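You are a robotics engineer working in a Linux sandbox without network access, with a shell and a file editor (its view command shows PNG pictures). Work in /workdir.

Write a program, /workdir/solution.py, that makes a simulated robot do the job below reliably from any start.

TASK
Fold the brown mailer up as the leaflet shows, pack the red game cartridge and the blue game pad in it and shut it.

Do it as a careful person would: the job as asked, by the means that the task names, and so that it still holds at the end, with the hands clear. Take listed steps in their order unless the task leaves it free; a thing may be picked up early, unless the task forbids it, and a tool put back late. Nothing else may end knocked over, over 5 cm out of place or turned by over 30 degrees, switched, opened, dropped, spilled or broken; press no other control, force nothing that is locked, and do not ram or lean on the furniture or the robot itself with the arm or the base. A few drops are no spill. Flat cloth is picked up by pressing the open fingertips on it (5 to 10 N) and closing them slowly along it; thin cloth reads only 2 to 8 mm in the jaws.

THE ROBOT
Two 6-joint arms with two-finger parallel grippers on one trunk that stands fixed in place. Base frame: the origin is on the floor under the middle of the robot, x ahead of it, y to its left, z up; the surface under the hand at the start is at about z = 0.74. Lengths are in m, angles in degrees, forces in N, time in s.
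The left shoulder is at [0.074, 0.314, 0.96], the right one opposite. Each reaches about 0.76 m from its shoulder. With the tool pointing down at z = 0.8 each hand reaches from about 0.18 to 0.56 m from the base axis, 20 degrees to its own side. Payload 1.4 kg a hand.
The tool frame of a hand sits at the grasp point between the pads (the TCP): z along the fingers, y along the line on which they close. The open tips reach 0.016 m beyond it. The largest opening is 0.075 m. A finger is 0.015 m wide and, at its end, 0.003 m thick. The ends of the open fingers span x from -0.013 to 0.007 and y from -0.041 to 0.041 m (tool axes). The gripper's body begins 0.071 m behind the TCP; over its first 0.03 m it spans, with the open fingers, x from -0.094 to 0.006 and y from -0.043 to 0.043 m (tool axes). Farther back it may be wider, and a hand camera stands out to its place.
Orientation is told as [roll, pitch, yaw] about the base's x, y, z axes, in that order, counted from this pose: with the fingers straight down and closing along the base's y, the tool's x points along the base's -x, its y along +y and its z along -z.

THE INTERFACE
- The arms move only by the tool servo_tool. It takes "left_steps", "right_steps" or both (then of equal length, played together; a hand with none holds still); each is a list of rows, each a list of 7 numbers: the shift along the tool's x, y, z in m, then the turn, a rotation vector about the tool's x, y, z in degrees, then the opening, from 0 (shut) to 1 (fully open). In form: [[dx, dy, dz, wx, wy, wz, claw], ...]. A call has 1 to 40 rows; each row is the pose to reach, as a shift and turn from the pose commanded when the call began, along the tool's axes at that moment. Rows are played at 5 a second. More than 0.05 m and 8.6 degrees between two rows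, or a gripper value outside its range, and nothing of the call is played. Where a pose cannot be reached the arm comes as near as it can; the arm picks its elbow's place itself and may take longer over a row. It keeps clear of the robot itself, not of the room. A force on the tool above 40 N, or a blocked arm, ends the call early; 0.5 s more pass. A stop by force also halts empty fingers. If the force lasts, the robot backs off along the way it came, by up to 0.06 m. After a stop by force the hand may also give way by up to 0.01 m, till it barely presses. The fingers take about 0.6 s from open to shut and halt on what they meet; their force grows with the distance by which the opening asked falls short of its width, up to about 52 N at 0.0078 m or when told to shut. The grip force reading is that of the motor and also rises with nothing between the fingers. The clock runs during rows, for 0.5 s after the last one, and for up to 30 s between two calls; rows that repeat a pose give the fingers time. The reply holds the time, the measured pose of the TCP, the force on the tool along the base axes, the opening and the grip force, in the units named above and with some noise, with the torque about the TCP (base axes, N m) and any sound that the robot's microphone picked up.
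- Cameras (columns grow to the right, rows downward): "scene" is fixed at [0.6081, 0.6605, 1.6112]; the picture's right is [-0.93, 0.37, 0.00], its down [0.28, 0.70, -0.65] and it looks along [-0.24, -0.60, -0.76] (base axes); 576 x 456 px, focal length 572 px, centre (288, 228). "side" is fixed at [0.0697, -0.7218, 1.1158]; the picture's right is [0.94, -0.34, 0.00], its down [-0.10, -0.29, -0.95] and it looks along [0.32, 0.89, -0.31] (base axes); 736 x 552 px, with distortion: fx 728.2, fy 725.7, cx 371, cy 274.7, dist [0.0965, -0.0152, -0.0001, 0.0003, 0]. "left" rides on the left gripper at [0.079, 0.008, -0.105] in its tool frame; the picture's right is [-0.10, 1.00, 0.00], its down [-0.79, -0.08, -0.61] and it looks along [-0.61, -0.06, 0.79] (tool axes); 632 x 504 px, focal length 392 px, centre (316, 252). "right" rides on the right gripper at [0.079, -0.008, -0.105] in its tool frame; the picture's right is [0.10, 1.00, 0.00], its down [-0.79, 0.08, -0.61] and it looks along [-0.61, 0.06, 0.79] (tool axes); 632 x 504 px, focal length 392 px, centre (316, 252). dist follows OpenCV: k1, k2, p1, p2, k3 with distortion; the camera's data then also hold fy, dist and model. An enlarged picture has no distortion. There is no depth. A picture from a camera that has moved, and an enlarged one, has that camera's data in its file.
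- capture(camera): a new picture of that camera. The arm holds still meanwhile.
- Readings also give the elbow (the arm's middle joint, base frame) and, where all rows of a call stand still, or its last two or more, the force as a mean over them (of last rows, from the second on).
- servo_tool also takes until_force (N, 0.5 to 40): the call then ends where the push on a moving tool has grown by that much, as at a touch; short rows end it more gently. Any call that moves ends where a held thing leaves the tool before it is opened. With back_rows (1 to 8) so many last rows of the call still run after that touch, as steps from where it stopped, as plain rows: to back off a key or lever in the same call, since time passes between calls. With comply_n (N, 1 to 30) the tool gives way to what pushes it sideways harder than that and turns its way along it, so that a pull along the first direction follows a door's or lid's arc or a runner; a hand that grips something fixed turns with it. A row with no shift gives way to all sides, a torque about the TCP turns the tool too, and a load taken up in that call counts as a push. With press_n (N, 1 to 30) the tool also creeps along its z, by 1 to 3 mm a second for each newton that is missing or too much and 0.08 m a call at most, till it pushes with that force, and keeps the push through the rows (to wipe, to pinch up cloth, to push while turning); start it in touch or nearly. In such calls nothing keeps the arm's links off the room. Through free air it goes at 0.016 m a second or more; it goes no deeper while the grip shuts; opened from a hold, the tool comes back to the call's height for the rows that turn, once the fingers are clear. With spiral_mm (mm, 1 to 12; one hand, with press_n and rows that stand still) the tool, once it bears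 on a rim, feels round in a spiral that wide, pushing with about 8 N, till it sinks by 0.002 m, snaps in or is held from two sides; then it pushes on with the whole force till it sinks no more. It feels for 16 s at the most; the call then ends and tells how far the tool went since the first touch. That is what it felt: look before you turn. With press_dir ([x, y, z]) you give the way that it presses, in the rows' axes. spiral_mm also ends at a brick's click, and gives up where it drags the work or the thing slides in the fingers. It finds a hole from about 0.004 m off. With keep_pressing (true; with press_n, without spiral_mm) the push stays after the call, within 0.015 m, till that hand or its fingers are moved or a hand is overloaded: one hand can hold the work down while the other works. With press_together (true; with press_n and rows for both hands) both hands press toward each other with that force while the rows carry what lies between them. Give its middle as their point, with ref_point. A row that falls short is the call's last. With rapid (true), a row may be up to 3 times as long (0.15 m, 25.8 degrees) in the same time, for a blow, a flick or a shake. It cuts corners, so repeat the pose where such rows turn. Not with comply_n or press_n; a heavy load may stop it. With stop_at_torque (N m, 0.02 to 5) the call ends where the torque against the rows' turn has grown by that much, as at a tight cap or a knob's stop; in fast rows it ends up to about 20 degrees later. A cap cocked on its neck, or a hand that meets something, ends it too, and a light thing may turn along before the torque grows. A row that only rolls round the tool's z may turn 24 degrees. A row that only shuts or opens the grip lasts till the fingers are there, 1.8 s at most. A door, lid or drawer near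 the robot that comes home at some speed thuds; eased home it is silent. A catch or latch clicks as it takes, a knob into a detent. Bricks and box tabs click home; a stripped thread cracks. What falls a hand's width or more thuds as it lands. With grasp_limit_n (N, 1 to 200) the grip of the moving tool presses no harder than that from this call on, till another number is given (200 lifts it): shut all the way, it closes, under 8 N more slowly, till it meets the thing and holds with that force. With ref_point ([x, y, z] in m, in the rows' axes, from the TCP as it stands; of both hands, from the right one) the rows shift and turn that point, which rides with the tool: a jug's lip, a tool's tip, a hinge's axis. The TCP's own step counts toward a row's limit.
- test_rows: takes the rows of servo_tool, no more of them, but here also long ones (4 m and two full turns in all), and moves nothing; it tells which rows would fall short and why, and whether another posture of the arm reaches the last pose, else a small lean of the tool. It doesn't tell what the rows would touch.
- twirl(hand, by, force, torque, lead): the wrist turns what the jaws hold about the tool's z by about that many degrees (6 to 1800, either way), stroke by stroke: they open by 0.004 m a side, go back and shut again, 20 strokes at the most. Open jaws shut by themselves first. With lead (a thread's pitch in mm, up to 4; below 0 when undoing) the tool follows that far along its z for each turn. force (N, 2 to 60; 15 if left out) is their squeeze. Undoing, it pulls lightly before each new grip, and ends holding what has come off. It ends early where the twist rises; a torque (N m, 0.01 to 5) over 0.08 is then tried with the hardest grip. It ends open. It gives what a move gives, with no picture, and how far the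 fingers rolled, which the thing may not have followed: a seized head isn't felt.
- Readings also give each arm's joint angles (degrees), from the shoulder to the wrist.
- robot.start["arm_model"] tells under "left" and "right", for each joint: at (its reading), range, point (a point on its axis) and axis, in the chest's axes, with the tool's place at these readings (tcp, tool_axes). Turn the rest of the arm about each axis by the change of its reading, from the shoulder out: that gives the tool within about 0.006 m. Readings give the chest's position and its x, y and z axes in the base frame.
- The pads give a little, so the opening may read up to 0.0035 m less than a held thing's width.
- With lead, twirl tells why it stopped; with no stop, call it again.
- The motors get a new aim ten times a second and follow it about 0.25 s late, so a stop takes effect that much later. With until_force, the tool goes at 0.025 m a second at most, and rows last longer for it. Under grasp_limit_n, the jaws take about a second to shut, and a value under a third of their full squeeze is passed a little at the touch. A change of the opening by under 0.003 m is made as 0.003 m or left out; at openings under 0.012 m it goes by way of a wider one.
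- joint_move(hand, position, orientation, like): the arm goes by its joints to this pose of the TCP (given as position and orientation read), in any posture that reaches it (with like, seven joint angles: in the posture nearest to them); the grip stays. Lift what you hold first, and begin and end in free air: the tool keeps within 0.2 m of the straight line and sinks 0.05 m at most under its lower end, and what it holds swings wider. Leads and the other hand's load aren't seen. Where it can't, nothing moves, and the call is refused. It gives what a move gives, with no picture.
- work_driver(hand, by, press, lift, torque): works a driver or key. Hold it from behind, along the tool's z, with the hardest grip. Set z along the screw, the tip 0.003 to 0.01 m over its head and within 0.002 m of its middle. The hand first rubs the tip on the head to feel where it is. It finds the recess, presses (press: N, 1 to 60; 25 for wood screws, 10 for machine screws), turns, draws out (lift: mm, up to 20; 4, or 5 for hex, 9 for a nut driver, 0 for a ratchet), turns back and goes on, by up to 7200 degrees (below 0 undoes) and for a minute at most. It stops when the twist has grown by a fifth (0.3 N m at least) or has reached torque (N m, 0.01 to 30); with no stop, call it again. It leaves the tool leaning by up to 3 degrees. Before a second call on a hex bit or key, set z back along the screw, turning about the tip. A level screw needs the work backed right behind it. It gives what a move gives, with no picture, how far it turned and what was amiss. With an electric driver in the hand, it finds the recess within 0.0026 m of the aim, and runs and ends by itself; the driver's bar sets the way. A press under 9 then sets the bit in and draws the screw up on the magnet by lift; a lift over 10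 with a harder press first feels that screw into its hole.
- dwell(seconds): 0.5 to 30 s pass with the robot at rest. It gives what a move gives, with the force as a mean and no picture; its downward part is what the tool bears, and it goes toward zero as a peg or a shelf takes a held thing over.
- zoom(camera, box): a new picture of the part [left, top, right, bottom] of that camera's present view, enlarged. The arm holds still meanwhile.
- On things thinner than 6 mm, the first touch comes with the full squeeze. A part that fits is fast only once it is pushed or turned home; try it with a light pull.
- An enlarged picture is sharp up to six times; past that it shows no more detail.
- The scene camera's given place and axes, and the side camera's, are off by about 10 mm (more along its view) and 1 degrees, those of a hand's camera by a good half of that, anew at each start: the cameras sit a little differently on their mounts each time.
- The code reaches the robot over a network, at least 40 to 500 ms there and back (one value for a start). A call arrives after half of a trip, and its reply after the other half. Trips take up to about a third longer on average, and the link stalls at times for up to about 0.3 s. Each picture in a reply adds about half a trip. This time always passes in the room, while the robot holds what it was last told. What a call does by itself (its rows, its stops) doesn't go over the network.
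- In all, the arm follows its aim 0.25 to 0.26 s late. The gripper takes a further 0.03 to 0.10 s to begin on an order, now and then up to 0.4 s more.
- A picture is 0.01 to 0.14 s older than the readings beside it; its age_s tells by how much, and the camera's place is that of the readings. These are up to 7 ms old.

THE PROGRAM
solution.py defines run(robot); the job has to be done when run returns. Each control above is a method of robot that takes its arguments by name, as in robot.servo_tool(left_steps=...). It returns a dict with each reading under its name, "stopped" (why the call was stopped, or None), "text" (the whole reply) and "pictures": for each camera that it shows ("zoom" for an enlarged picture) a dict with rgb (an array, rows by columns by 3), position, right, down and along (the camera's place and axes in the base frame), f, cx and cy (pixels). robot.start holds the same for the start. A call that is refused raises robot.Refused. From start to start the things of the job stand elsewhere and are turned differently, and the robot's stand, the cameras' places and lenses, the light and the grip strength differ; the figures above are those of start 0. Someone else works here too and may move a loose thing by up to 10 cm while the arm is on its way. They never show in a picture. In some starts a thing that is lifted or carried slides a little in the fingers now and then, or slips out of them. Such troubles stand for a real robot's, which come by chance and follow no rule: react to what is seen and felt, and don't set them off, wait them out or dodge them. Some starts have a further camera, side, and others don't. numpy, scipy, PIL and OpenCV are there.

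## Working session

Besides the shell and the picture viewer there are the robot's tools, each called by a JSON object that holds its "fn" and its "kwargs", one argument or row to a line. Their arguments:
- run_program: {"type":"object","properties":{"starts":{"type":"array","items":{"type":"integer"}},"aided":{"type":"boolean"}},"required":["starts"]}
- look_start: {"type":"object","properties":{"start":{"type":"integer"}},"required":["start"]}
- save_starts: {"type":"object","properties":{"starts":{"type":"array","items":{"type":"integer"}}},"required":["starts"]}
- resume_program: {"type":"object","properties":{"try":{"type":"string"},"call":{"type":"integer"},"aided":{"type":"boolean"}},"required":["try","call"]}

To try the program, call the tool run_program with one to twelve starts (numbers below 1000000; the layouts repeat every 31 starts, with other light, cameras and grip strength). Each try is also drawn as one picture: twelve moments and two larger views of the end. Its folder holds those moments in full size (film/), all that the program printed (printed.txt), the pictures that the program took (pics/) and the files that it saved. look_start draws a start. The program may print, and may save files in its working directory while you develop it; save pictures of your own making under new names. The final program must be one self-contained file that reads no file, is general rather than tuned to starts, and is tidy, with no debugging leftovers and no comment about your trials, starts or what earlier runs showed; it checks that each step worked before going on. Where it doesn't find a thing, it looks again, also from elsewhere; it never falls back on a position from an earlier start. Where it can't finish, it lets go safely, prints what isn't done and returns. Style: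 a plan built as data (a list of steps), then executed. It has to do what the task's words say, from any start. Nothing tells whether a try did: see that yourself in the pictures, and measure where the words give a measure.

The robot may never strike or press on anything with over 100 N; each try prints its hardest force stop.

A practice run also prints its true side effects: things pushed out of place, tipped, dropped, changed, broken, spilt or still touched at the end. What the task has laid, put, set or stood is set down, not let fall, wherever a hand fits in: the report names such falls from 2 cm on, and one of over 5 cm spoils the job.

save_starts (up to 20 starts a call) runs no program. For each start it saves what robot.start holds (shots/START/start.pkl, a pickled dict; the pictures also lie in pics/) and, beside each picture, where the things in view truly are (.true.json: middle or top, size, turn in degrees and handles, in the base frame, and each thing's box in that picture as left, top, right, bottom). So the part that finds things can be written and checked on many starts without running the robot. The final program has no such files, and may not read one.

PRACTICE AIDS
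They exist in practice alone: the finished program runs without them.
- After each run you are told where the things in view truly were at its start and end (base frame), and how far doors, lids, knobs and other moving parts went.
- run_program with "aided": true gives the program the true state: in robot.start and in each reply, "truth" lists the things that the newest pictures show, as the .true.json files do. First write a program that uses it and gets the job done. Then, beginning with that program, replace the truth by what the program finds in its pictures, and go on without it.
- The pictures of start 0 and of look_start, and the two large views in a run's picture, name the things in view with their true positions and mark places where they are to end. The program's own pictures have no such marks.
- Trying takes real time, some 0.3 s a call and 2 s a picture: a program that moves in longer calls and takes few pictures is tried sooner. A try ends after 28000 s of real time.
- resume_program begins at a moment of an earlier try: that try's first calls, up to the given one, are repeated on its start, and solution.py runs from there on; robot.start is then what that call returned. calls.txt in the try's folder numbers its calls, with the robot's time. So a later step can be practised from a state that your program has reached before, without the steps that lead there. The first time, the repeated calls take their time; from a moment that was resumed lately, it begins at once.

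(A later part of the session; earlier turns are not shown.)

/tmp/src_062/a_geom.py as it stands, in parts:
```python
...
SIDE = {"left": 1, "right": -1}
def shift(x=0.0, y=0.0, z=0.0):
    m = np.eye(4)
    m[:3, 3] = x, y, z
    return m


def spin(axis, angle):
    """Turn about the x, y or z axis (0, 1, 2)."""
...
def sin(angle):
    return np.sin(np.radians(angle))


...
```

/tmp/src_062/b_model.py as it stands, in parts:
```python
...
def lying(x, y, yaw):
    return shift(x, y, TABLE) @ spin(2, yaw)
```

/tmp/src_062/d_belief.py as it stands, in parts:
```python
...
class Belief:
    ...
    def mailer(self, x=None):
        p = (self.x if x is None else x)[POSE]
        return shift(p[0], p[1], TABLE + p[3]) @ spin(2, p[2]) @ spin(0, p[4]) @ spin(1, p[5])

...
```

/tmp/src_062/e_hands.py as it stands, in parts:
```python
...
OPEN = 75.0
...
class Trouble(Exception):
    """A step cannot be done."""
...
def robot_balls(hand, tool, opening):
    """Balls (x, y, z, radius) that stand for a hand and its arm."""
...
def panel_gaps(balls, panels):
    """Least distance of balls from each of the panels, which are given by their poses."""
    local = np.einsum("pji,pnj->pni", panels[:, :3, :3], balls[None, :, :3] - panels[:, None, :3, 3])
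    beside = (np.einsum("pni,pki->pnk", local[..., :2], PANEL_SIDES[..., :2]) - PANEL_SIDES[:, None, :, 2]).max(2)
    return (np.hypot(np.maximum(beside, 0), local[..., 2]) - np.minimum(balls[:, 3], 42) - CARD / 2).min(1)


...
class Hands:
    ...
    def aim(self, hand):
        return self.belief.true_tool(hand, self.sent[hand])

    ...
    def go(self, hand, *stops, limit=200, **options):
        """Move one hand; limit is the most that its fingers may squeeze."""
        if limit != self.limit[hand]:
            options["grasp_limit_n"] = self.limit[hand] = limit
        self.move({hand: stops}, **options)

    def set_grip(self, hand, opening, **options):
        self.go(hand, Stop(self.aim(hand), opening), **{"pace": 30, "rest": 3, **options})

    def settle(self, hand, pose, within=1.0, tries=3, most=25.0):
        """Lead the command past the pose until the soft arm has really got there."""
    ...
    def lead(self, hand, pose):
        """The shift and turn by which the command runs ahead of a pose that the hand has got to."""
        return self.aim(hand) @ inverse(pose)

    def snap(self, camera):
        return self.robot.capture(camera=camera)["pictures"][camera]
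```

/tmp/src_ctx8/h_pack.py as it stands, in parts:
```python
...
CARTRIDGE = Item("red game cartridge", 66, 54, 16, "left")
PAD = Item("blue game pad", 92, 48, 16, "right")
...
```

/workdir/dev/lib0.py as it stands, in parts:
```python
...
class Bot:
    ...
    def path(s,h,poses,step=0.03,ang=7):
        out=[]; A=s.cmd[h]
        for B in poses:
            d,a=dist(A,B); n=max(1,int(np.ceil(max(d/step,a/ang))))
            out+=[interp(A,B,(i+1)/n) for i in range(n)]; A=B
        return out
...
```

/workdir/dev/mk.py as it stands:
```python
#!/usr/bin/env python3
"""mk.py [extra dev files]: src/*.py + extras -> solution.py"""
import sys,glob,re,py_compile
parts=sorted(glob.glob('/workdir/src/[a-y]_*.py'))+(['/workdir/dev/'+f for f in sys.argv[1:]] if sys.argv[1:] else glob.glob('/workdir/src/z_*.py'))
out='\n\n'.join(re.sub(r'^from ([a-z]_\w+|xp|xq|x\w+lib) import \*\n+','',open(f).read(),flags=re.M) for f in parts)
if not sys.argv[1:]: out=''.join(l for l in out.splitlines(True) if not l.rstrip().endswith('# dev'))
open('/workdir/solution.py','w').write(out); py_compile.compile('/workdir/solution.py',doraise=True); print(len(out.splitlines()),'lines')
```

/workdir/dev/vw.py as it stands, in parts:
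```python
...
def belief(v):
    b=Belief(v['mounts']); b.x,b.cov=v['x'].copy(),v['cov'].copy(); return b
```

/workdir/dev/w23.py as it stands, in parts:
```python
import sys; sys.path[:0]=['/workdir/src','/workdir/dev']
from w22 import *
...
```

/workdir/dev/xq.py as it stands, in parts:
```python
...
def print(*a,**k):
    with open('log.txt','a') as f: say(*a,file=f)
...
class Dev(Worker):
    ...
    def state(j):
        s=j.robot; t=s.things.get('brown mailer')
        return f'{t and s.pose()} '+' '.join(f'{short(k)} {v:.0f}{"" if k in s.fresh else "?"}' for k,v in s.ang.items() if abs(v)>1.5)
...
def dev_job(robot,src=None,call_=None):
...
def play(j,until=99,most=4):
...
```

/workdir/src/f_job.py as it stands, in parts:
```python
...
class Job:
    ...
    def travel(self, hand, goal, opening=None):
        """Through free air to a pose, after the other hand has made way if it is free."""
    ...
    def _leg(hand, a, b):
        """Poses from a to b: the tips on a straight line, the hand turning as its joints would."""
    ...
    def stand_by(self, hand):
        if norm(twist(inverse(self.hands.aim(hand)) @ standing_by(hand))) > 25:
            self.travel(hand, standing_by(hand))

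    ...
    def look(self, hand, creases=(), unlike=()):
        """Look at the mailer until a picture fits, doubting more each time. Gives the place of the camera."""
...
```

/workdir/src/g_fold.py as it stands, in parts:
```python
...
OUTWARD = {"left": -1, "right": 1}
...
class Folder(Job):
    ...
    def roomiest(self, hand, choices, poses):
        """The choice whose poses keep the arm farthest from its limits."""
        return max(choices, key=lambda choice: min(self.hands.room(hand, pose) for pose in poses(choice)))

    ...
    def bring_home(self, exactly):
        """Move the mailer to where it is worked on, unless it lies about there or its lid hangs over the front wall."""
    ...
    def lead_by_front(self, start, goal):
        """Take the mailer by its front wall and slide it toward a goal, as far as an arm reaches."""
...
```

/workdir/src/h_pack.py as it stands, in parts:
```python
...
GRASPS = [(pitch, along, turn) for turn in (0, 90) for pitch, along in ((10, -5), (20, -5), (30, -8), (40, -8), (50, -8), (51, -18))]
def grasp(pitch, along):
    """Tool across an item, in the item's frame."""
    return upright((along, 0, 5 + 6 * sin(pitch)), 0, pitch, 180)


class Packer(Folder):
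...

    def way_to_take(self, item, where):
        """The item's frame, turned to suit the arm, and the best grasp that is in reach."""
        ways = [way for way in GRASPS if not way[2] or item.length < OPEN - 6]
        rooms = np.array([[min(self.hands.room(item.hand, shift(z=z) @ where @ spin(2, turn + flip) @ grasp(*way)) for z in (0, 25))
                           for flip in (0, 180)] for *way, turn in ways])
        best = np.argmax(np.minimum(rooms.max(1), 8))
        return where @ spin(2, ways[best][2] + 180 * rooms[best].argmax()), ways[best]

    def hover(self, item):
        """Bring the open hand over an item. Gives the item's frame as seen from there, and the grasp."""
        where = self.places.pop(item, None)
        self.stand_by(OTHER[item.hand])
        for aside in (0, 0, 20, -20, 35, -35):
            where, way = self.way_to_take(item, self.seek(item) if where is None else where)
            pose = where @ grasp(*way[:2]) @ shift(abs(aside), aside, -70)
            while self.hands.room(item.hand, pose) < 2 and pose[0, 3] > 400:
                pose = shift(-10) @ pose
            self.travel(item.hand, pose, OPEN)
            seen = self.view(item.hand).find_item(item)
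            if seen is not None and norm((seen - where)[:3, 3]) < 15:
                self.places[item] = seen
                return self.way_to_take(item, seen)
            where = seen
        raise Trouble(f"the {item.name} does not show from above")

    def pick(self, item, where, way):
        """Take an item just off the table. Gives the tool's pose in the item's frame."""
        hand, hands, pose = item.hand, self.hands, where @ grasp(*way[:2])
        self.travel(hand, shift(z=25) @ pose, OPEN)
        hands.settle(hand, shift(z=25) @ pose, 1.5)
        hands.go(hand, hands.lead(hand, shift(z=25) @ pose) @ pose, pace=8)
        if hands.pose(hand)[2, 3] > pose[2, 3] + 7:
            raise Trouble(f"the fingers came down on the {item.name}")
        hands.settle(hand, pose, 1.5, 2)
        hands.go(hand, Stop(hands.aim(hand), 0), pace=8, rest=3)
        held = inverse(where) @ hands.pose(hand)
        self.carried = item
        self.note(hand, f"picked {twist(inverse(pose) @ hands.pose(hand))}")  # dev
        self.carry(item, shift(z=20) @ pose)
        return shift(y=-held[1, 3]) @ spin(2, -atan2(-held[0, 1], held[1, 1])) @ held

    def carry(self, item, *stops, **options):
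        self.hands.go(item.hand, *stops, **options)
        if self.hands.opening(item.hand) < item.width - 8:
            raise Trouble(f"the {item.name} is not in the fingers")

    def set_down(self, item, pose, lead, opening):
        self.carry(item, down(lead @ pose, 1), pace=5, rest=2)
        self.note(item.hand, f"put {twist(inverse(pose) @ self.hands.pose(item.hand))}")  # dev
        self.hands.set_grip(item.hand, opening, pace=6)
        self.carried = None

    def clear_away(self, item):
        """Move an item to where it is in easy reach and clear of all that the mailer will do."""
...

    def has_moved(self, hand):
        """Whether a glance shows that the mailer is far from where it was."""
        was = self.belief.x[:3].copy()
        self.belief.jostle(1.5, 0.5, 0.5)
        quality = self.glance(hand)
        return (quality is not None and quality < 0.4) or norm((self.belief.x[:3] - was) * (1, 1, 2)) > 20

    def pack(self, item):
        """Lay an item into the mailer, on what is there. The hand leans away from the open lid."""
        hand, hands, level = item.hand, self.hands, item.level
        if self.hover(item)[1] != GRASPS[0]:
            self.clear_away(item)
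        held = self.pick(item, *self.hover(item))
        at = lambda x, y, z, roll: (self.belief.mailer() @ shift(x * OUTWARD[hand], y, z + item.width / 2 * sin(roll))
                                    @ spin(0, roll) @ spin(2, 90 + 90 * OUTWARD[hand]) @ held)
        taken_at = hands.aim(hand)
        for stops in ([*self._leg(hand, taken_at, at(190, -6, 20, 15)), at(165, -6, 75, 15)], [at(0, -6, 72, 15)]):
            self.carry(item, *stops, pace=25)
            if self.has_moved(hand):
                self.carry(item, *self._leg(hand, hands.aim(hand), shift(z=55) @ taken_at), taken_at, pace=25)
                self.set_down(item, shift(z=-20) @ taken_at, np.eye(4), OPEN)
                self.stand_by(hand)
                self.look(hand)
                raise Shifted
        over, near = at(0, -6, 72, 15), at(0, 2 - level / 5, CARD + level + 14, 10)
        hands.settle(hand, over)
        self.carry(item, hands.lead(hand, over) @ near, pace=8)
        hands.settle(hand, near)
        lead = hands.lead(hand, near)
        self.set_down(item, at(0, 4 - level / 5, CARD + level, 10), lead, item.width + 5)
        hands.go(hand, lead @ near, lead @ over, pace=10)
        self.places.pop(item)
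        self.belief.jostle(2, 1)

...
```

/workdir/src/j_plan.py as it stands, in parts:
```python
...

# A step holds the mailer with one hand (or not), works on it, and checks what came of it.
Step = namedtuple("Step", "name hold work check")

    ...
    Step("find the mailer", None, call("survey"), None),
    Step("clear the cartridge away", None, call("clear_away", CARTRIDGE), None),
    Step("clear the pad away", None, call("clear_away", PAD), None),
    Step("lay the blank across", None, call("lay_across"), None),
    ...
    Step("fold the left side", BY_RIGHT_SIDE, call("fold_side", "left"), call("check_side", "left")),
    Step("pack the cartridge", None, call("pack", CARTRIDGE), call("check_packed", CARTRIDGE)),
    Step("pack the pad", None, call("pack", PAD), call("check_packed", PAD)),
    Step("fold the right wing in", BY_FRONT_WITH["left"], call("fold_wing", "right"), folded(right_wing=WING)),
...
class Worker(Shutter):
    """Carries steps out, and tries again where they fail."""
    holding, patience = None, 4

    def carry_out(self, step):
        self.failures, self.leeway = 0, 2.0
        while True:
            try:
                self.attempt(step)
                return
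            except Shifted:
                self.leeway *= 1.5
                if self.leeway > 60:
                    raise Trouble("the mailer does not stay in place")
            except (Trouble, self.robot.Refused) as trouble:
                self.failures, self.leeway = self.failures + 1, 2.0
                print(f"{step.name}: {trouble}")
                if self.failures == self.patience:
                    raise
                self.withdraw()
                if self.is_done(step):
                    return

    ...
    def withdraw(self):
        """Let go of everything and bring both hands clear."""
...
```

```bash
cd /workdir && cat dev/ed.py && python3 - <<'EOF'
import sys; sys.path.insert(0,'/workdir/dev')
p='/workdir/src/h_pack.py'; s=open(p).read()
def sub(a,b):
    global s
    assert s.count(a)==1,(s.count(a),a); s=s.replace(a,b)
sub('''    def way_to_take(self, item, where):
        """The item's frame, turned to suit the arm, and the best grasp that is in reach."""
        ways = [way for way in GRASPS if not way[2] or item.length < OPEN - 6]
        rooms = np.array([[min(self.hands.room(item.hand, shift(z=z) @ where @ spin(2, turn + flip) @ grasp(*way)) for z in (0, 25))
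                           for flip in (0, 180)] for *way, turn in ways])
''','''    def wall_gap(self, hand, pose):
        """How far the open hand at this pose keeps from the panels that stand up."""
        panels = self.panels()
        return panel_gaps(robot_balls(hand, pose, OPEN), panels)[abs(panels[:, 2, 2]) < 0.9].min(initial=99)

    def way_to_take(self, item, where):
        """The item's frame, turned to suit the arm, and the best grasp that is in reach and clear of the mailer."""
        ways = [way for way in GRASPS if not way[2] or item.length < OPEN - 6]
        room = lambda pose: min(self.hands.room(item.hand, pose), self.wall_gap(item.hand, pose))
        rooms = np.array([[min(room(shift(z=z) @ where @ spin(2, turn + flip) @ grasp(*way)) for z in (0, 25))
                           for flip in (0, 180)] for *way, turn in ways])
''')
sub('''                pose = shift(-10) @ pose
            self.travel(item.hand, pose, OPEN)
''','''                pose = shift(-10) @ pose
            while self.wall_gap(item.hand, pose) < 8:
                pose = shift(y=10 * SIDE[item.hand]) @ pose
            self.travel(item.hand, pose, OPEN)
''')
sub('''        hand, hands, pose = item.hand, self.hands, where @ grasp(*way[:2])
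        self.travel(''','''        hand, hands, pose = item.hand, self.hands, where @ grasp(*way[:2])
        if self.wall_gap(hand, pose) < 0:
            raise Trouble(f"the {item.name} lies too near the mailer")
        self.travel(''')
sub('''    def has_moved(self, hand):''','''    def make_handy(self, item):
        """See to it that an item can be taken the best way. The mailer makes room for one that lies against it or is hidden."""
        try:
            where, way = self.hover(item)
            crowded = self.wall_gap(item.hand, where @ grasp(*way[:2])) < 5
        except Trouble:
            crowded = True
        if crowded:
            start = self.belief.x[:3].copy()
            self.lead_by_front(start, start - (0, 70 * SIDE[item.hand], 0))
            self.look(self.worker)
        if crowded or way != GRASPS[0]:
            self.clear_away(item)
            self.bring_home(exactly=False)

    def has_moved(self, hand):''')
sub('''        if self.hover(item)[1] != GRASPS[0]:
            self.clear_away(item)
        held =''','''        self.make_handy(item)
        held =''')
open(p,'w').write(s)
p='/workdir/src/j_plan.py'; s=open(p).read()
sub('''# A step holds the mailer with one hand (or not), works on it, and checks what came of it.
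Step = namedtuple("Step", "name hold work check")''','''# A step holds the mailer with one hand (or not), works on it, and checks what came of it; it is tried so many times.
Step = namedtuple("Step", "name hold work check tries", defaults=(4,))''')
sub('''call("clear_away", CARTRIDGE), None)''','''call("clear_away", CARTRIDGE), None, tries=9)''')
sub('''call("clear_away", PAD), None)''','''call("clear_away", PAD), None, tries=9)''')
sub('''call("check_packed", CARTRIDGE))''','''call("check_packed", CARTRIDGE), tries=9)''')
sub('''call("check_packed", PAD))''','''call("check_packed", PAD), tries=9)''')
sub('''    holding, patience = None, 4
''','''    holding = None
''')
sub('self.failures == self.patience','self.failures == step.tries')
open(p,'w').write(s)
EOF
grep -n "patience" -r src dev/*.py | head; grep -n "failures" src/*.py; grep -l "== 16 " runs/06[0-9]*/log.txt | tail -30 | xargs grep "== 1[56] " | cut -c1-110
```

```text
def sub(p,*pairs):
    s=open(p).read()
    for a,b in zip(pairs[::2],pairs[1::2]):
        assert s.count(a)==1,(p,a,s.count(a)); s=s.replace(a,b)
    open(p,'w').write(s)
def cut(p,a,b,new):
    s=open(p).read(); i=s.index(a); j=s.index(b,i) if b else len(s); open(p,'w').write(s[:i]+new+s[j:])
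dev/solution_073.py:1943:    holding, patience = None, 4
dev/solution_073.py:1958:                if self.failures == self.patience:
dev/y1.py:3:    j=dev_job(robot); j.teach=False; j.patience=3; play(j)
dev/y5.py:3:    j=dev_job(robot); j.teach=False; j.patience=3; play(j,4); hands=j.hands
dev/y7.py:6:    j.belief.expect('flap',55,3); j.patience=1
dev/y8.py:3:    j=dev_job(robot); j.patience=3; hands=j.hands; hear=hands.hear
dev/y9.py:3:    j=dev_job(robot); j.patience=3; play(j,4)
src/g_fold.py:26:        self.home, self.leeway, self.failures, self.clicks_before = None, 2.0, 0, {}
src/j_plan.py:55:        self.failures, self.leeway = 0, 2.0
src/j_plan.py:65:                self.failures, self.leeway = self.failures + 1, 2.0
src/j_plan.py:67:                if self.failures == step.tries:
src/j_plan.py:78:            self.bring_home(exactly=self.failures > 0)
runs/062_start114/log.txt:== 15 fold the left side ck346 t=793 cpu=52 [394.  15. -82.] fla 35? Rfroear 90 Rinn
runs/062_start114/log.txt:== 16 pack the cartridge ck370 t=842 cpu=53 [391.  15. -81.] fla 36 Rfroear 89 Rinnw
runs/062_start117/log.txt:== 15 fold the left side ck354 t=808 cpu=53 [404.  -1. -85.] fla 31? Rbacear 90 bac 
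runs/062_start117/log.txt:== 16 pack the cartridge ck378 t=858 cpu=54 [402.   1. -83.] fla 32 Rbacear 89 bac 8
runs/062_start120/log.txt:== 15 fold the left side ck349 t=711 cpu=51 [393.   7. -88.] Rfroear 90 fro 90 Routw
runs/062_start120/log.txt:== 16 pack the cartridge ck377 t=759 cpu=54 [391.   7. -86.] Rfroear 89 fro 90 Routw
runs/062_start124/log.txt:== 15 fold the left side ck342 t=712 cpu=55 [405.  -2. -87.] Rinnwal 86 Rwaltop 95 R
runs/062_start124/log.txt:== 16 pack the cartridge ck387 t=801 cpu=60 [401.   0. -85.] Rinnwal 86 Rwaltop 93 R
runs/062_start125/log.txt:== 15 fold the left side ck328 t=693 cpu=49 [387.   1. -85.] Lbacear 89? Lwaltop 87 
runs/062_start125/log.txt:== 16 pack the cartridge ck357 t=740 cpu=52 [386.   2. -84.] Lbacear 89? Lwaltop 87 
runs/062_start126/log.txt:== 15 fold the left side ck366 t=799 cpu=60 [396.  -5. -84.] Rinnwal 86 Rwaltop 95 R
runs/062_start126/log.txt:== 16 pack the cartridge ck393 t=848 cpu=61 [395.  -5. -84.] Rinnwal 86 Rwaltop 93 R
runs/062_start128/log.txt:== 15 fold the left side ck355 t=828 cpu=55 [399.  10. -85.] Rinnwal 90 Rwaltop 90 L
runs/062_start128/log.txt:== 16 pack the cartridge ck384 t=883 cpu=57 [397.   9. -84.] Rinnwal 90 Rwaltop 89 L
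runs/062_start135/log.txt:== 15 fold the left side ck347 t=742 cpu=55 [433.   2. -87.] fla 28? Rinnwal 86 Rwal
runs/062_start135/log.txt:== 16 pack the cartridge ck372 t=792 cpu=57 [432.   3. -85.] fla 29 Rinnwal 86 Rwalt
runs/062_start141/log.txt:== 15 fold the left side ck322 t=678 cpu=53 [393.  11. -84.] Rbacear 90 Rinnwal 86 R
runs/062_start141/log.txt:== 16 pack the cartridge ck400 t=838 cpu=64 [394.   5. -87.] Rbacear 89? Rinnwal 86 
runs/062_start143/log.txt:== 15 fold the left side ck326 t=738 cpu=51 [380.  -6. -87.] fla 32? Lbacear 89? Lfr
runs/062_start143/log.txt:== 16 pack the cartridge ck353 t=790 cpu=53 [380.  -6. -86.] fla 33 Lbacear 89? Lfro
runs/062_start144/log.txt:== 15 fold the left side ck342 t=740 cpu=55 [408.   9. -84.] Linnwal 94 Lwaltop 86 L
runs/062_start144/log.txt:== 16 pack the cartridge ck369 t=789 cpu=57 [405.   7. -84.] Linnwal 94? Lwaltop 85 
runs/063_start125/log.txt:== 16 pack the cartridge ck386 t=794 cpu=8 [382.  13. -87.] Lbacear 89? Lwaltop 87 L
```

```bash
cd /workdir && cat > dev/y10.py <<'EOF'
from xq import *
SRC,CK='062_start120',377
def put_at(j,item,x,d,yaw):
    hand=item.hand; m=j.belief.x[:3].copy()
    j.lead_by_front(m,m-(0,80*SIDE[hand],0)); j.look(j.worker)
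    held=j.pick(item,*j.hover(item))
    pose=j.roomiest(hand,[lying(x,m[1]+d*SIDE[hand],yaw+f)@held for f in (0,180)],lambda p:[p])
    j.carry(item,*j._leg(hand,j.hands.aim(hand),shift(z=20)@pose),pace=25)
    j.hands.settle(hand,shift(z=20)@pose,2)
    j.set_down(item,pose,j.hands.lead(hand,shift(z=20)@pose),OPEN)
    j.hands.go(hand,pose@shift(z=-50)); j.stand_by(hand); j.bring_home(True)
    j.withdraw(); j.hands.snap('scene')
    print('PLACED',x,d,yaw,j.robot.things.get(item.name,{}).get('centre'),j.state()[:30])
def run(robot):
    j=dev_job(robot,SRC,CK); j.holding=None
    for x,d,yaw in ((402,160,84),(415,140,150),(400,120,5)):
        try:
            put_at(j,PAD,x,d,yaw); j.make_handy(PAD)
            print('HANDY',j.robot.n,j.robot.t,j.robot.things.get(PAD.name,{}).get('centre'),j.state()[:30])
        except (Trouble,Shifted) as e:
            print('TROUBLE',repr(e)); j.withdraw()
    play(j,18)
EOF
sed -n '/^def dev_job/,/^def play/p' dev/xq.py | grep -n home; python3 dev/mk.py xq.py y10.py; ls runs/062_start120/ck377.pkl
```

```text
2191 lines
runs/062_start120/ck377.pkl
```

{"fn": "resume_program", "kwargs": {
  "try": "062_start120",
  "call": 377,
  "aided": true
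}}

```text
start 120: the program ran to its end; ended at 1030 s after 143 calls; force stops 0; side effects: none; picture: runs/074_start120/film.png
truly, at the start (base frame, m): brown mailer middle [0.454, 0.01, 0.741], turned -149.0 degrees; red game cartridge middle [0.415, 0.307, 0.748], turned 154.0 degrees; brown mailer inside top [0.456, 0.007, 0.743], turned -149.0 degrees; blue game pad middle [0.461, -0.25, 0.748], turned -5.0 degrees; brown mailer right front ear middle [0.327, 0.024, 0.741], turned to -0.0 degrees (shut 90.0, open 0.0); brown mailer front wall middle [0.414, 0.077, 0.741], turned to 0.0 degrees (shut 90.0, open 0.0); brown mailer right outer wall middle [0.357, -0.047, 0.741], turned to -0.0 degrees (shut 90.0, open 0.0); brown mailer right wall top middle [0.329, -0.064, 0.741], turned to -0.0 degrees (shut 90.0, open 0.0); brown mailer left front ear middle [0.502, 0.128, 0.741], turned to -0.0 degrees (shut 90.0, open 0.0); brown mailer right inner wall middle [0.302, -0.08, 0.741], turned to -0.0 degrees (shut 90.0, open 0.0); brown mailer right back ear middle [0.406, -0.107, 0.741], turned to 0.0 degrees (shut 90.0, open 0.0); brown mailer left outer wall middle [0.55, 0.067, 0.741], turned to -0.0 degrees (shut 90.0, open 0.0); brown mailer back wall middle [0.493, -0.057, 0.741], turned to -0.0 degrees (shut 90.0, open 0.0); brown mailer left wall top middle [0.578, 0.084, 0.741], turned to -0.0 degrees (shut 90.0, open 0.0); brown mailer left back ear middle [0.58, -0.004, 0.741], turned to 0.0 degrees (shut 90.0, open 0.0); brown mailer left inner wall middle [0.605, 0.1, 0.741], turned to -0.0 degrees (shut 90.0, open 0.0)
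truly, at the end (base frame, m): brown mailer middle [0.39, 0.017, 0.741], turned -90.0 degrees; red game cartridge middle [0.401, 0.01, 0.751], turned -1.0 degrees; brown mailer inside top [0.394, 0.017, 0.743], turned -90.0 degrees; blue game pad middle [0.39, 0.017, 0.767], turned 0.0 degrees; brown mailer lid middle [0.441, 0.017, 0.847], turned to -0.6 degrees (shut 90.0, open 0.0); brown mailer front wall middle [0.341, 0.017, 0.77], turned to 90.0 degrees (shut 90.0, open 0.0); brown mailer tuck flap middle [0.429, 0.017, 0.916], turned to 29.6 degrees (shut 90.0, open 0.0); brown mailer right wall top middle [0.39, -0.063, 0.8], turned to 88.7 degrees (shut 90.0, open 0.0); brown mailer left wall top middle [0.39, 0.097, 0.8], turned to 87.7 degrees (shut 90.0, open 0.0); brown mailer back wall middle [0.439, 0.017, 0.771], turned to 89.6 degrees (shut 90.0, open 0.0); brown mailer right inner wall middle [0.39, -0.059, 0.771], turned to 90.6 degrees (shut 90.0, open 0.0); brown mailer left inner wall middle [0.39, 0.094, 0.772], turned to 91.6 degrees (shut 90.0, open 0.0); brown mailer right front ear middle [0.362, -0.063, 0.769], turned to 89.4 degrees (shut 90.0, open 0.0); brown mailer left front ear middle [0.363, 0.097, 0.769], turned to 89.4 degrees (shut 90.0, open 0.0); brown mailer right outer wall middle [0.39, -0.066, 0.771], turned to 89.5 degrees (shut 90.0, open 0.0); brown mailer left outer wall middle [0.391, 0.101, 0.771], turned to 89.5 degrees (shut 90.0, open 0.0)
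truly, parts that move: brown mailer right front ear turns from 90 (shut) to 0 (open) degrees: -0 at the start, -46.8 to 146.6 on the way, 89.4 at the end; brown mailer front wall turns from 90 (shut) to 0 (open) degrees: 0 at the start, 0 to 153.2 on the way, 90 at the end; brown mailer right outer wall turns from 90 (shut) to 0 (open) degrees: -0 at the start, -1.5 to 90.4 on the way, 89.5 at the end; brown mailer right wall top turns from 90 (shut) to 0 (open) degrees: -0 at the start, -0.1 to 99.2 on the way, 88.7 at the end; brown mailer left front ear turns from 90 (shut) to 0 (open) degrees: -0 at the start, -46.8 to 148.2 on the way, 89.4 at the end; brown mailer right inner wall turns from 90 (shut) to 0 (open) degrees: -0 at the start, -0 to 107.1 on the way, 90.6 at the end; brown mailer right back ear turns from 90 (shut) to 0 (open) degrees: 0 at the start, 0 to 149.5 on the way, 89.4 at the end; brown mailer left outer wall turns from 90 (shut) to 0 (open) degrees: -0 at the start, -0 to 90.4 on the way, 89.5 at the end
ok 18
```

```bash
cd /workdir && cut -c1-200 runs/074_start120/log.txt
```

```text
  see#380 l q0.91 d[-2.3 -0.6  1.2] e[ 1.  -6.8 -1.4]
TROUBLE Shifted()
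  see#384 l q0.97 d[-2.  -1.7 -0.1] e[-1.  -8.5 -1.5]
TROUBLE Shifted()
  see#389 l q0.94 d[ 0.2 -0.  -0. ] e[-0.8 -8.5 -1.5]
  see#398 l q0.99 d[ 1.6 -0.7  0.1] e[ 2.9 -7.5 -1.6]
  item#401 right blu [0.6 0.2] [ 453.7 -359.1] err [ -9.3 -12.1  -1.9]
  #405 picked [0.5 1.6 0.6 0.2 0.4 0.2] op47.4 | Rfroear 89.4 fro 90.3 Routwal 89.5 Rwaltop 88.9 Lfroear 89.4 Rinnwal 90.3 Rbacear 89.4 Loutwal 89.5 bac 89.3 Lwaltop 87.9 Lbacear 89.4 Linnwal 91.3 fla
  #408 put [ 1.  -0.7 -0.2  0.   0.3  0. ] op47.4 | 
  see#414 l q0.95 d[-0.8 -0.7 -0.2] e[ 2.  -8.1 -1.8]
  see#422 l q0.97 d[2.1 0.8 0.2] e[ 0.5 -8.4 -1.6]
PLACED 400 120 5 [0.403, -0.113, 0.748] [393.  18. -88.] Rfroear 89 fr
  item#426 right blu None None 
  item#427 scene blu None None 
  item#429 right blu [10.7 -9.4] None 
  item#431 right blu [0.4 1.6] [ 401.1 -122.4] err [-1.9 -9.4 -1.3]
   TEXT 432 ["right hand out of reach, approached as far as the arm can: row 22 (row 22: the arm would meet the robot's body; short by 0.003 m and 3.0 degrees)"]
  item#433 right blu [ 0.5 -0.5] [ 400.2 -124.1] err [ -2.8 -11.1  -2.1]
  see#438 l q0.97 d[-1.2 -1.  -0.1] e[-0.7 -9.4 -1.7]
  see#447 l q1.0 d[ 2.1  0.7 -0.1] e[ 1.7 -8.  -1.7]
  item#450 right blu [0.6 0.3] [ 399.3 -122.2] err [-3.7 -9.2 -0.7]
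  #454 picked [ 0.7 -0.5  1.5  0.1  0.1 -0.2] op47.0 | x 395 y 88 yaw -88
  #458 put [-1.3  0.4 -1.6  0.1 -0.3  0.2] op47.0 | 
  item#461 right blu [0.5 0.3] [ 393.5 -339.1] err [-9.5 -9.1 -1.6]
  see#465 l q0.94 d[-1.  -0.6 -0.1] e[ 0.7 -8.6 -1.8] Rinnwal 86>85~2.7(90.4)!
  see#473 l q0.98 d[2.7 0.3 0.1] e[-0.5 -8.3 -0.9] Rinnwal 85>85~2.4(90.5)!
HANDY 473 939.6 [0.403, -0.33, 0.748] [394.  18. -89.] Rfroear 89 fr
  item#476 right blu [0.6 0.3] [ 393.2 -340.2] err [ -9.8 -10.2  -1.5]
  item#478 right blu [0.6 0.3] [ 393.  -340.4] err [-10.  -10.4  -1.4]
  #482 picked [-0.2 -0.6  0.1  0.1 -0.1 -0.4] op47.0 | x 394 y 18 yaw -89
   TEXT 484 ['stopped in row 7 (right hand): the held thing left the tool; the commanded pose is now the measured one']
pack the pad: the blue game pad is not in the fingers
  see#489 r q1.0 d[-0.2 -1.  -0.1] e[-0.7 -9.2 -1. ] Rinnwal 85>85~3.3(90.5)!
  #489 packed 3936 of 3936 area 1487.8229862654212 op74.9 | 
  see#493 l q1.0 d[-0.1  1.1  0.1] e[-0.8 -8.1 -0.9]
  #493 packed 3545 of 3545 area 1483.0174729841112 op74.9 | 
  item#496 right blu [0.6 0.2] [ 390.4 -307.9] err [ -8.6 -10.9  -0.8]
  item#498 right blu [0.6 0.3] [ 391.2 -306.2] err [-7.8 -9.2 -1.2]
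  item#500 right blu [0.6 0.3] [ 391.1 -306.4] err [-7.9 -9.4 -0.6]
  #504 picked [ 1.   0.1  1.1  0.1 -0.   0. ] op47.0 | 
  see#507 r qNone d[0. 0. 0.] e[-0.8 -8.1 -0.9]
  see#509 r q1.0 d[ 1.   0.1 -0.2] e[ 0.2 -8.  -1.1]
  #516 put [ 2.   2.8  0.3 -0.3  0.2 -0. ] op47.0 | 
  see#520 r q0.95 d[-2.5 -0.1 -0.9] e[ 1.7 -7.1 -1. ]
  #520 packed 14543 of 14543 area 4699.081255299024 op73.0 | x 390 y 17 yaw -90
== 17 pack the pad ck520 t=1030 cpu=5 [390.  17. -90.] Rfroear 89 fro 90 Routwal 90 Rwaltop 89 Lfroear 89 Rinnwal 91 Rbacear 89? Loutwal 90 bac 90 Lwaltop 88 Lbacear 89? Linnwal 92 fla 30 
END ok 18 [390.  17. -90.] Rfroear 89 fro 90 Routwal 90 Rwaltop 89 Lfroear 89 Rinnwal 91 Rbacear 89? Loutwal 90 bac 90 Lwaltop 88 Lbacear 89? Linnwal 92 fla 30
```

```bash
cd /workdir && grep -h "packed " runs/062*/log.txt runs/06[3-9]*/log.txt | awk '{print $3,$5,int($7)}' | sort -k3 -n | awk '{printf "%s ",$3}'; cat > dev/y10.py <<'EOF'
from xq import *
SRC,CK='062_start120',377
def put_at(j,item,x,d,yaw):
    hand=item.hand; m=j.belief.x[:3].copy()
    j.lead_by_front(m,m-(0,80*SIDE[hand],0)); j.look(j.worker)
    held=j.pick(item,*j.hover(item))
    pose=j.roomiest(hand,[lying(x,m[1]+d*SIDE[hand],yaw+f)@held for f in (0,180)],lambda p:[p])
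    j.carry(item,*j._leg(hand,j.hands.aim(hand),shift(z=20)@pose),pace=25)
    j.hands.settle(hand,shift(z=20)@pose,2)
    j.set_down(item,pose,j.hands.lead(hand,shift(z=20)@pose),OPEN)
    j.hands.go(hand,pose@shift(z=-50)); j.stand_by(hand); j.bring_home(True)
def drop_at(j,item,d):
    hand=item.hand; held=j.pick(item,*j.hover(item))
    at=lambda x,y,z,roll:(j.belief.mailer()@shift(x*OUTWARD[hand],y,z+item.width/2*sin(roll))@spin(0,roll)@spin(2,90+90*OUTWARD[hand])@held)
    j.carry(item,*j._leg(hand,j.hands.aim(hand),at(190,-6,20,15)),at(165,-6,75,15),at(d,-6,73,15),pace=25)
    j.hands.set_grip(hand,item.width+8); j.carried=None
def run(robot):
    j=dev_job(robot,SRC,CK); j.holding=None; j.leeway=99
    for f,a in ((put_at,(402,160,84)),(put_at,(415,140,150)),(drop_at,(125,)),(drop_at,(100,)),(drop_at,(85,))):
        try:
            f(j,PAD,*a); j.withdraw(); j.look('right'); t=j.robot.things.get(PAD.name,{})
            print('PLACED',a,j.robot.n,t.get('centre'),t.get('tilt'),j.state()[:30]); j.make_handy(PAD); t=j.robot.things.get(PAD.name,{})
            print('HANDY',j.robot.n,j.robot.t,t.get('centre'),t.get('tilt'),j.state()[:30])
        except (Trouble,Shifted) as e:
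            print('TROUBLE',repr(e)); j.withdraw()
    play(j,18)
EOF
python3 dev/mk.py xq.py y10.py
```

```text
0 0 0 0 0 0 1099 1459 1505 1511 2249 3662 3666 3689 3692 3698 3702 3716 3730 4177 4596 4604 4619 4626 4645 4676 4685 4745 4804 4806 4842 4889 6687 8135 2195 lines
```

{"fn": "resume_program", "kwargs": {
  "try": "062_start120",
  "call": 377,
  "aided": true
}}

```text
start 120: the program ran to its end; ended at 1450 s after 353 calls; force stops 0; side effects: none; picture: runs/075_start120/film.png
truly, at the start (base frame, m): brown mailer middle [0.454, 0.01, 0.741], turned -149.0 degrees; red game cartridge middle [0.415, 0.307, 0.748], turned 154.0 degrees; brown mailer inside top [0.456, 0.007, 0.743], turned -149.0 degrees; blue game pad middle [0.461, -0.25, 0.748], turned -5.0 degrees; brown mailer right front ear middle [0.327, 0.024, 0.741], turned to -0.0 degrees (shut 90.0, open 0.0); brown mailer front wall middle [0.414, 0.077, 0.741], turned to 0.0 degrees (shut 90.0, open 0.0); brown mailer right outer wall middle [0.357, -0.047, 0.741], turned to -0.0 degrees (shut 90.0, open 0.0); brown mailer right wall top middle [0.329, -0.064, 0.741], turned to -0.0 degrees (shut 90.0, open 0.0); brown mailer left front ear middle [0.502, 0.128, 0.741], turned to -0.0 degrees (shut 90.0, open 0.0); brown mailer right inner wall middle [0.302, -0.08, 0.741], turned to -0.0 degrees (shut 90.0, open 0.0); brown mailer right back ear middle [0.406, -0.107, 0.741], turned to 0.0 degrees (shut 90.0, open 0.0); brown mailer left outer wall middle [0.55, 0.067, 0.741], turned to -0.0 degrees (shut 90.0, open 0.0); brown mailer back wall middle [0.493, -0.057, 0.741], turned to -0.0 degrees (shut 90.0, open 0.0); brown mailer left wall top middle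 [0.578, 0.084, 0.741], turned to -0.0 degrees (shut 90.0, open 0.0); brown mailer left back ear middle [0.58, -0.004, 0.741], turned to 0.0 degrees (shut 90.0, open 0.0); brown mailer left inner wall middle [0.605, 0.1, 0.741], turned to -0.0 degrees (shut 90.0, open 0.0)
truly, at the end (base frame, m): brown mailer middle [0.393, 0.012, 0.741], turned -90.0 degrees; red game cartridge middle [0.401, 0.004, 0.751], turned 2.0 degrees; brown mailer inside top [0.397, 0.012, 0.743], turned -90.0 degrees; blue game pad middle [0.393, 0.015, 0.767], turned 2.0 degrees; brown mailer lid middle [0.442, 0.012, 0.847], turned to -0.2 degrees (shut 90.0, open 0.0); brown mailer front wall middle [0.344, 0.012, 0.77], turned to 90.1 degrees (shut 90.0, open 0.0); brown mailer tuck flap middle [0.43, 0.012, 0.916], turned to 29.5 degrees (shut 90.0, open 0.0); brown mailer left wall top middle [0.392, 0.092, 0.8], turned to 87.6 degrees (shut 90.0, open 0.0); brown mailer right wall top middle [0.393, -0.068, 0.8], turned to 88.4 degrees (shut 90.0, open 0.0); brown mailer back wall middle [0.442, 0.012, 0.771], turned to 89.7 degrees (shut 90.0, open 0.0); brown mailer left inner wall middle [0.392, 0.088, 0.772], turned to 91.7 degrees (shut 90.0, open 0.0); brown mailer left front ear middle [0.365, 0.092, 0.769], turned to 89.4 degrees (shut 90.0, open 0.0); brown mailer right inner wall middle [0.393, -0.065, 0.772], turned to 90.9 degrees (shut 90.0, open 0.0); brown mailer left outer wall middle [0.392, 0.095, 0.771], turned to 89.5 degrees (shut 90.0, open 0.0); brown mailer right outer wall middle [0.393, -0.072, 0.771], turned to 89.5 degrees (shut 90.0, open 0.0); brown mailer left lid wing middle [0.442, 0.105, 0.847], turned to 0.6 degrees (shut 90.0, open 0.0)
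truly, parts that move: brown mailer right front ear turns from 90 (shut) to 0 (open) degrees: -0 at the start, -0 to 89.4 on the way, 89.4 at the end; brown mailer front wall turns from 90 (shut) to 0 (open) degrees: 0 at the start, 0 to 90.9 on the way, 90.1 at the end; brown mailer right outer wall turns from 90 (shut) to 0 (open) degrees: -0 at the start, -0 to 89.5 on the way, 89.5 at the end; brown mailer right wall top turns from 90 (shut) to 0 (open) degrees: -0 at the start, -0 to 89 on the way, 88.4 at the end; brown mailer left front ear turns from 90 (shut) to 0 (open) degrees: -0 at the start, -0 to 89.4 on the way, 89.4 at the end; brown mailer right inner wall turns from 90 (shut) to 0 (open) degrees: -0 at the start, -0 to 90.9 on the way, 90.9 at the end; brown mailer right back ear turns from 90 (shut) to 0 (open) degrees: 0 at the start, 0 to 89.4 on the way, 89.4 at the end; brown mailer left outer wall turns from 90 (shut) to 0 (open) degrees: -0 at the start, -0 to 89.5 on the way, 89.5 at the end
ok 18
```

```bash
cd /workdir && grep -v "see#" runs/075_start120/log.txt | cut -c1-150
```

```text
  item#392 right blu [0.6 0.2] [ 454.1 -358.4] err [ -8.9 -11.4  -1.7]
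  #396 picked [ 0.4  1.3  1.7 -0.   0.  -0.1] op47.0 | Rfroear 89.4 fro 90.1 Routwal 89.5 Rwaltop 88.9 Lfroear 89.4 Rinnwal 90.3 Rbacear 89.4 Loutwal 
   TEXT 399 ['stopped in row 2 (right hand): the held thing left the tool; the commanded pose is now the measured one']
TROUBLE Trouble('the blue game pad is not in the fingers')
  item#421 right blu [90.9 -0.2] None 
  item#422 scene blu [ 1.2 -1. ] [ 411.5 -132.6] err [ 7.5 16.4  0.3]
  item#424 right blu [0.4 0.4] [ 401.1 -156.8] err [-2.9 -7.8 -1.2]
  item#426 right blu [0.5 0.1] [ 401.5 -158.6] err [-2.5 -9.6 -0.1]
  #431 picked [ 0.1 -0.1  1.   0.  -0.1  0.4] op47.0 | x 396 y 167
  #435 put [ 1.1 -2.1 -0.6  0.4  0.2 -0.2] op47.0 | 
PLACED (415, 140, 150) 452 [0.423, -0.092, 0.748] 0 [393.  17. -89.] Rfroear 89 fr
  item#454 right blu [0.9 0.2] [ 420.8 -100.2] err [-2.2 -8.2 -2.6]
  item#456 right blu [ 0.6 -0.5] [ 419.7 -100.6] err [-3.3 -8.6 -1.8]
  item#472 right blu [ 0.6 -0.4] [419.9 -99.3] err [-3.1 -7.3 -1.6]
  #476 picked [-0.7  1.   0.7 -0.2 -0.4 -0.3] op47.0 | x 395 y 86
  #480 put [ 0.4  0.2 -0.6 -0.2  0.4 -0.1] op47.0 | 
  item#483 right blu [0.7 0.2] [ 491.1 -339. ] err [ -8.9 -10.   -1.2]
HANDY 496 983.0 [0.5, -0.329, 0.748] 0 [394.  15. -89.] Rfroear 89? f
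  item#499 right blu [0.6 0.2] [ 490.9 -338.9] err [-9.1 -9.9 -1.3]
  #505 picked [-0.3  0.6  0.2 -0.1 -0.  -0.2] op47.0 | x 394 y 15
PLACED (125,) 511 [0.39, -0.147, 0.748] 0 [394.  17. -89.] Rfroear 89 fr
  item#513 right blu None None 
  item#514 scene blu [  9.6 -14.8] None 
  item#516 right blu [10.  -3.9] None 
  item#518 right blu [0.4 1.6] [ 387.1 -154.5] err [-2.9 -7.5 -0.5]
  item#520 right blu [0.4 0.2] [ 387.1 -156.4] err [-2.9 -9.4 -1.2]
  item#522 right blu [0.4 0.2] [ 387.2 -156.7] err [-2.8 -9.7 -1.2]
  #526 picked [ 0.5  1.5  0.6 -0.2 -0.1  0.6] op46.7 | y 17
  #532 put [ 0.4 -1.  -1.3  0.3  0.4  0. ] op46.7 | 
  item#535 right blu [0.7 0.3] [ 391.9 -362.4] err [-10.1  -9.4  -0.9]
HANDY 536 1061.6 [0.402, -0.353, 0.748] 0 [394.  17. -89.] Rfroear 89? f
  item#538 right blu [0.5 0.3] [ 391.9 -362.4] err [-10.1  -9.4  -1.3]
  #544 picked [ 1.5 -0.2  0.9  0.1  0.1  0. ] op47.0 | 
PLACED (100,) 550 [0.385, -0.101, 0.777] 45 [394.  18. -89.] Rfroear 89 fr
  item#552 right blu None None 
  item#553 scene blu [  3.6 -18.9] None 
  item#555 right blu [  6.9 -41.3] None 
  item#557 right blu [ 12.5 -17. ] None 
  item#559 right blu None None 
  item#561 right blu [12.3 22.5] None 
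  item#563 right blu [  5. -32.] None 
  item#565 scene blu [  3.6 -18.9] None 
  item#567 left blu None None 
  item#569 left blu [  9.9 -20.8] None 
  item#571 left blu None None 
  item#573 left blu None None 
  item#575 left blu None None 
  item#577 scene blu [  3.6 -18.9] None 
  item#590 scene blu [ 7.9 -9.8] None 
  item#592 right blu [  8.1 -26.4] None 
  item#594 right blu [0.3 1.4] [ 383.2 -117.3] err [-1.8 -7.3 -0.8]
  item#596 right blu [0.5 0.2] [ 382.9 -119.2] err [-2.1 -9.2 -1.5]
  #601 picked [ 0.2  0.5  0.3 -0.1  0.3  0.2] op47.0 | x 393 y 87
  #605 put [ 1.  -0.1 -0.9  0.3  0.3  0.1] op47.0 | 
  item#608 right blu [0.6 0.4] [ 391.9 -361. ] err [-9.1 -9.  -1.5]
HANDY 620 1231.0 [0.401, -0.352, 0.748] 0 [394.  17. -89.] Rfroear 89? f
  item#623 right blu [0.5 0.3] [ 391.6 -361.4] err [-9.4 -9.4 -1.5]
  #627 picked [-0.5 -0.7  0.4 -0.  -0.1  0. ] op47.0 | x 394 y 17
PLACED (85,) 633 [0.386, -0.082, 0.785] 70 [394.  17. -89.] Rfroear 89 fr
  item#635 right blu None None 
  item#636 scene blu [  5.8 -13.4] None 
  item#638 right blu None None 
  item#640 right blu [ 21.2 -11.3] None 
  item#642 right blu None None 
  item#644 right blu [  8.3 -10.6] None 
  item#646 right blu None None 
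  item#648 scene blu [  5.8 -13.4] None 
  item#650 left blu None None 
  item#652 left blu [  7.6 -22.6] None 
  item#654 left blu None None 
  item#656 left blu None None 
  item#658 left blu None None 
  item#660 scene blu [  5.8 -13.4] None 
  item#673 scene blu [  7.  -18.1] None 
  item#675 right blu None None 
  item#677 right blu [0.6 1.3] [385.1 -82.2] err [-1.9 -8.2 -1.7]
  item#679 right blu [0.4 0.4] [385.8 -82.1] err [-1.2 -8.1 -1.2]
  #684 picked [-0.1  0.2  0.9 -0.3 -0.2 -0.1] op46.7 | x 396 y 84 yaw -90
  #688 put [ 0.3 -1.6 -0.7  0.2 -0.1  0.2] op46.7 | 
  item#691 right blu [0.6 0.3] [ 390.2 -360.9] err [-9.8 -8.9 -1.6]
HANDY 708 1412.1 [0.4, -0.352, 0.748] 0 [395.  12. -89.] Rfroear 89? f
  item#711 right blu [0.5 0.3] [ 389.8 -361.5] err [-10.2  -9.5  -1.3]
  item#713 right blu [0.7 0.3] [ 389.8 -361.8] err [-10.2  -9.8  -1.1]
  #717 picked [ 0.6 -0.4  0.2  0.  -0.1 -0.3] op47.0 | x 395 y 12 yaw -89
  #726 put [ 0.2  0.7  0.8 -0.4  0.2  0.1] op47.0 | 
  #730 packed 14196 of 14196 area 4548.338201350777 op73.0 | lid -0.2 x 393 yaw -90
== 17 pack the pad ck730 t=1450 cpu=2 [393.  12. -90.] Rfroear 89? fro 90 Routwal 90 Rwaltop 88 Lfroear 89 Rinnwal 91 Rbacear 89? Loutwal 90 bac 90 Lw
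END ok 18 [393.  12. -90.] Rfroear 89? fro 90 Routwal 90 Rwaltop 88 Lfroear 89 Rinnwal 91 Rbacear 89? Loutwal 90 bac 90 Lwaltop 88 Lbacear 89? Linnwal
```

```bash
cd /workdir && grep -n "packed " runs/0[5-7]*/log.txt | awk '{a=int($8); if ((a>1000 && a<3500) || a>5200) print}' | cut -c1-150; sed -n '/def tinted/,/def blobs/p' src/c_see.py
```

```text
runs/055_start47/log.txt:157:  #343 packed 5918 of 5935 area 8526.492851889714 op74.9 | lid -1.4 fla 23.7 fro 89.1 x 381 yaw -84
runs/057_start67/log.txt:200:  #482 packed 3834 of 3834 area 1457.8850739219768 op75.0 | 
runs/057_start67/log.txt:202:  #485 packed 3837 of 3837 area 1496.7215402065658 op73.9 | 
runs/057_start68/log.txt:162:  #377 packed 4156 of 4156 area 2524.743240022359 op73.7 | x 398 yaw -84 til 0
runs/057_start70/log.txt:169:  #392 packed 4371 of 4371 area 1499.8144428991955 op75.0 | 
runs/057_start70/log.txt:171:  #395 packed 3828 of 3828 area 1477.6095965136624 op73.9 | 
runs/057_start74/log.txt:163:  #384 packed 6841 of 6841 area 6656.2904897852695 op74.8 | 
runs/057_start77/log.txt:172:  #392 packed 3944 of 3944 area 1496.490815668782 op74.9 | 
runs/057_start80/log.txt:171:  #383 packed 6672 of 6674 area 5358.475601583333 op73.8 | x 402 yaw -85 til 0
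runs/059_start103/log.txt:167:  #381 packed 5039 of 5039 area 8742.58410435975 op74.9 | lid -1.4 x 384 yaw -94 til 0
runs/059_start112/log.txt:191:  #439 packed 2062 of 2062 area 1061.8038784558125 op73.1 | lid -1.4 fro 89.3 x 377 til 0
runs/059_start112/log.txt:193:  #442 packed 6785 of 6787 area 7827.690495735467 op74.7 | 
runs/059_start113/log.txt:223:  #494 packed 3673 of 3673 area 1478.9510040698462 op74.5 | 
runs/059_start113/log.txt:225:  #497 packed 3623 of 3623 area 1466.8119116902456 op74.2 | 
runs/059_start87/log.txt:159:  #357 packed 2053 of 2053 area 1171.9019711356195 op73.9 | lid -1 x 388 yaw -82
runs/059_start98/log.txt:168:  #410 packed 3864 of 3864 area 2409.1317894799668 op74.0 | lid -1.5 x 399 til 0
runs/062_start114/log.txt:171:  #387 packed 3958 of 3958 area 1505.2636649558306 op74.8 | 
runs/062_start114/log.txt:173:  #391 packed 3652 of 3652 area 1459.0043468553658 op73.9 | 
runs/062_start128/log.txt:169:  #384 packed 2722 of 2732 area 6687.374023768954 op74.0 | x 397 yaw -84 til 0
runs/062_start135/log.txt:159:  #372 packed 2967 of 2967 area 2249.83160308632 op72.6 | lid -1.4 x 432 y 3 yaw -85 til 0
runs/062_start135/log.txt:167:  #389 packed 3871 of 3871 area 1511.000080016725 op74.9 | 
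runs/062_start135/log.txt:170:  #393 packed 1863 of 1876 area 1099.419187384713 op72.6 | 
runs/062_start143/log.txt:161:  #353 packed 6699 of 6700 area 8135.062006819142 op72.9 | yaw -86 til 0
runs/074_start120/log.txt:34:  #489 packed 3936 of 3936 area 1487.8229862654212 op74.9 | 
runs/074_start120/log.txt:36:  #493 packed 3545 of 3545 area 1483.0174729841112 op74.9 | 
    def tinted(self, item, least=0.55):
        return self.logs @ item.tint > least

    def project(self, points):
        return pixels(self.picture, place(inverse(self.camera), points))

    def on_plane(self, at, z=TABLE):
        """The points of a level plane that show at pixels."""
        rays = np.c_[(at - (self.picture["cx"], self.picture["cy"]) + 0.5) / self.picture["f"], np.ones(len(at))] @ self.camera[:3, :3].T
        return self.camera[:3, 3] + rays * (z - self.camera[2, 3]) / np.minimum(rays[:, 2:], -0.05)

    def blobs(self, mask, reach):
```

```bash
cd /workdir && grep -ln "view.*pkl" dev/*.py | head -20; sed -n '/^def colour_cast/,/def tinted/p' src/c_see.py; sed -n '/def blobs/,/def find_item/p' src/c_see.py | head -40
```

```text
dev/vw.py
dev/w1.py
dev/w11.py
dev/w15.py
dev/xq.py
dev/y7.py
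def colour_cast(picture):
    """Logarithm of red over blue on the grey table, from a picture that shows much of it."""
    rgb = cv2.blur(picture["rgb"].astype(np.float32), (5, 5)) + 6
    level = rgb.max(2)
    return np.percentile(np.log(rgb[..., 0] / rgb[..., 2])[(level > 0.5 * np.percentile(level, 90)) & (level < 252)], 25)


class View:
    """A picture, the pose of its camera, and what its colours tell; arms marks where the robot is in front."""

    def __init__(self, picture, camera, cast, arms):
        self.picture, self.camera, self.arms = picture, camera, arms
        rgb = cv2.GaussianBlur(picture["rgb"].astype(np.float32), (0, 0), 0.9)
        self.logs = np.log(rgb + 6) - np.float32([cast / 2, 0, -cast / 2])
        self.shade = np.dstack([np.log(rgb.mean(2) + 12), 3 * (rgb[..., 0] - rgb[..., 2]) / (rgb[..., 0] + rgb[..., 2] + 24)])
        self.hidden = self.arms | robot_mask(rgb) | grown(self.tinted(CARTRIDGE) | self.tinted(PAD), 3)
        self.card = np.clip((self.logs[..., 0] - self.logs[..., 2] - 0.2) / 0.12, -1, 1) * ~self.hidden

    def tinted(self, item, least=0.55):
    def blobs(self, mask, reach):
        """The pixels of the largest parts of a mask that lie on the table in front of the robot."""
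        _, labels, stats, middles = cv2.connectedComponentsWithStats(mask.astype(np.uint8))
        x, y, _ = self.on_plane(middles).T
        return [np.argwhere(labels == i)[:, ::-1] for i in np.argsort(-stats[:, 4])
                if i and stats[i, 4] > 60 and 150 < x[i] < 900 and abs(y[i]) < reach][:3]

    def find_item(self, item):
```

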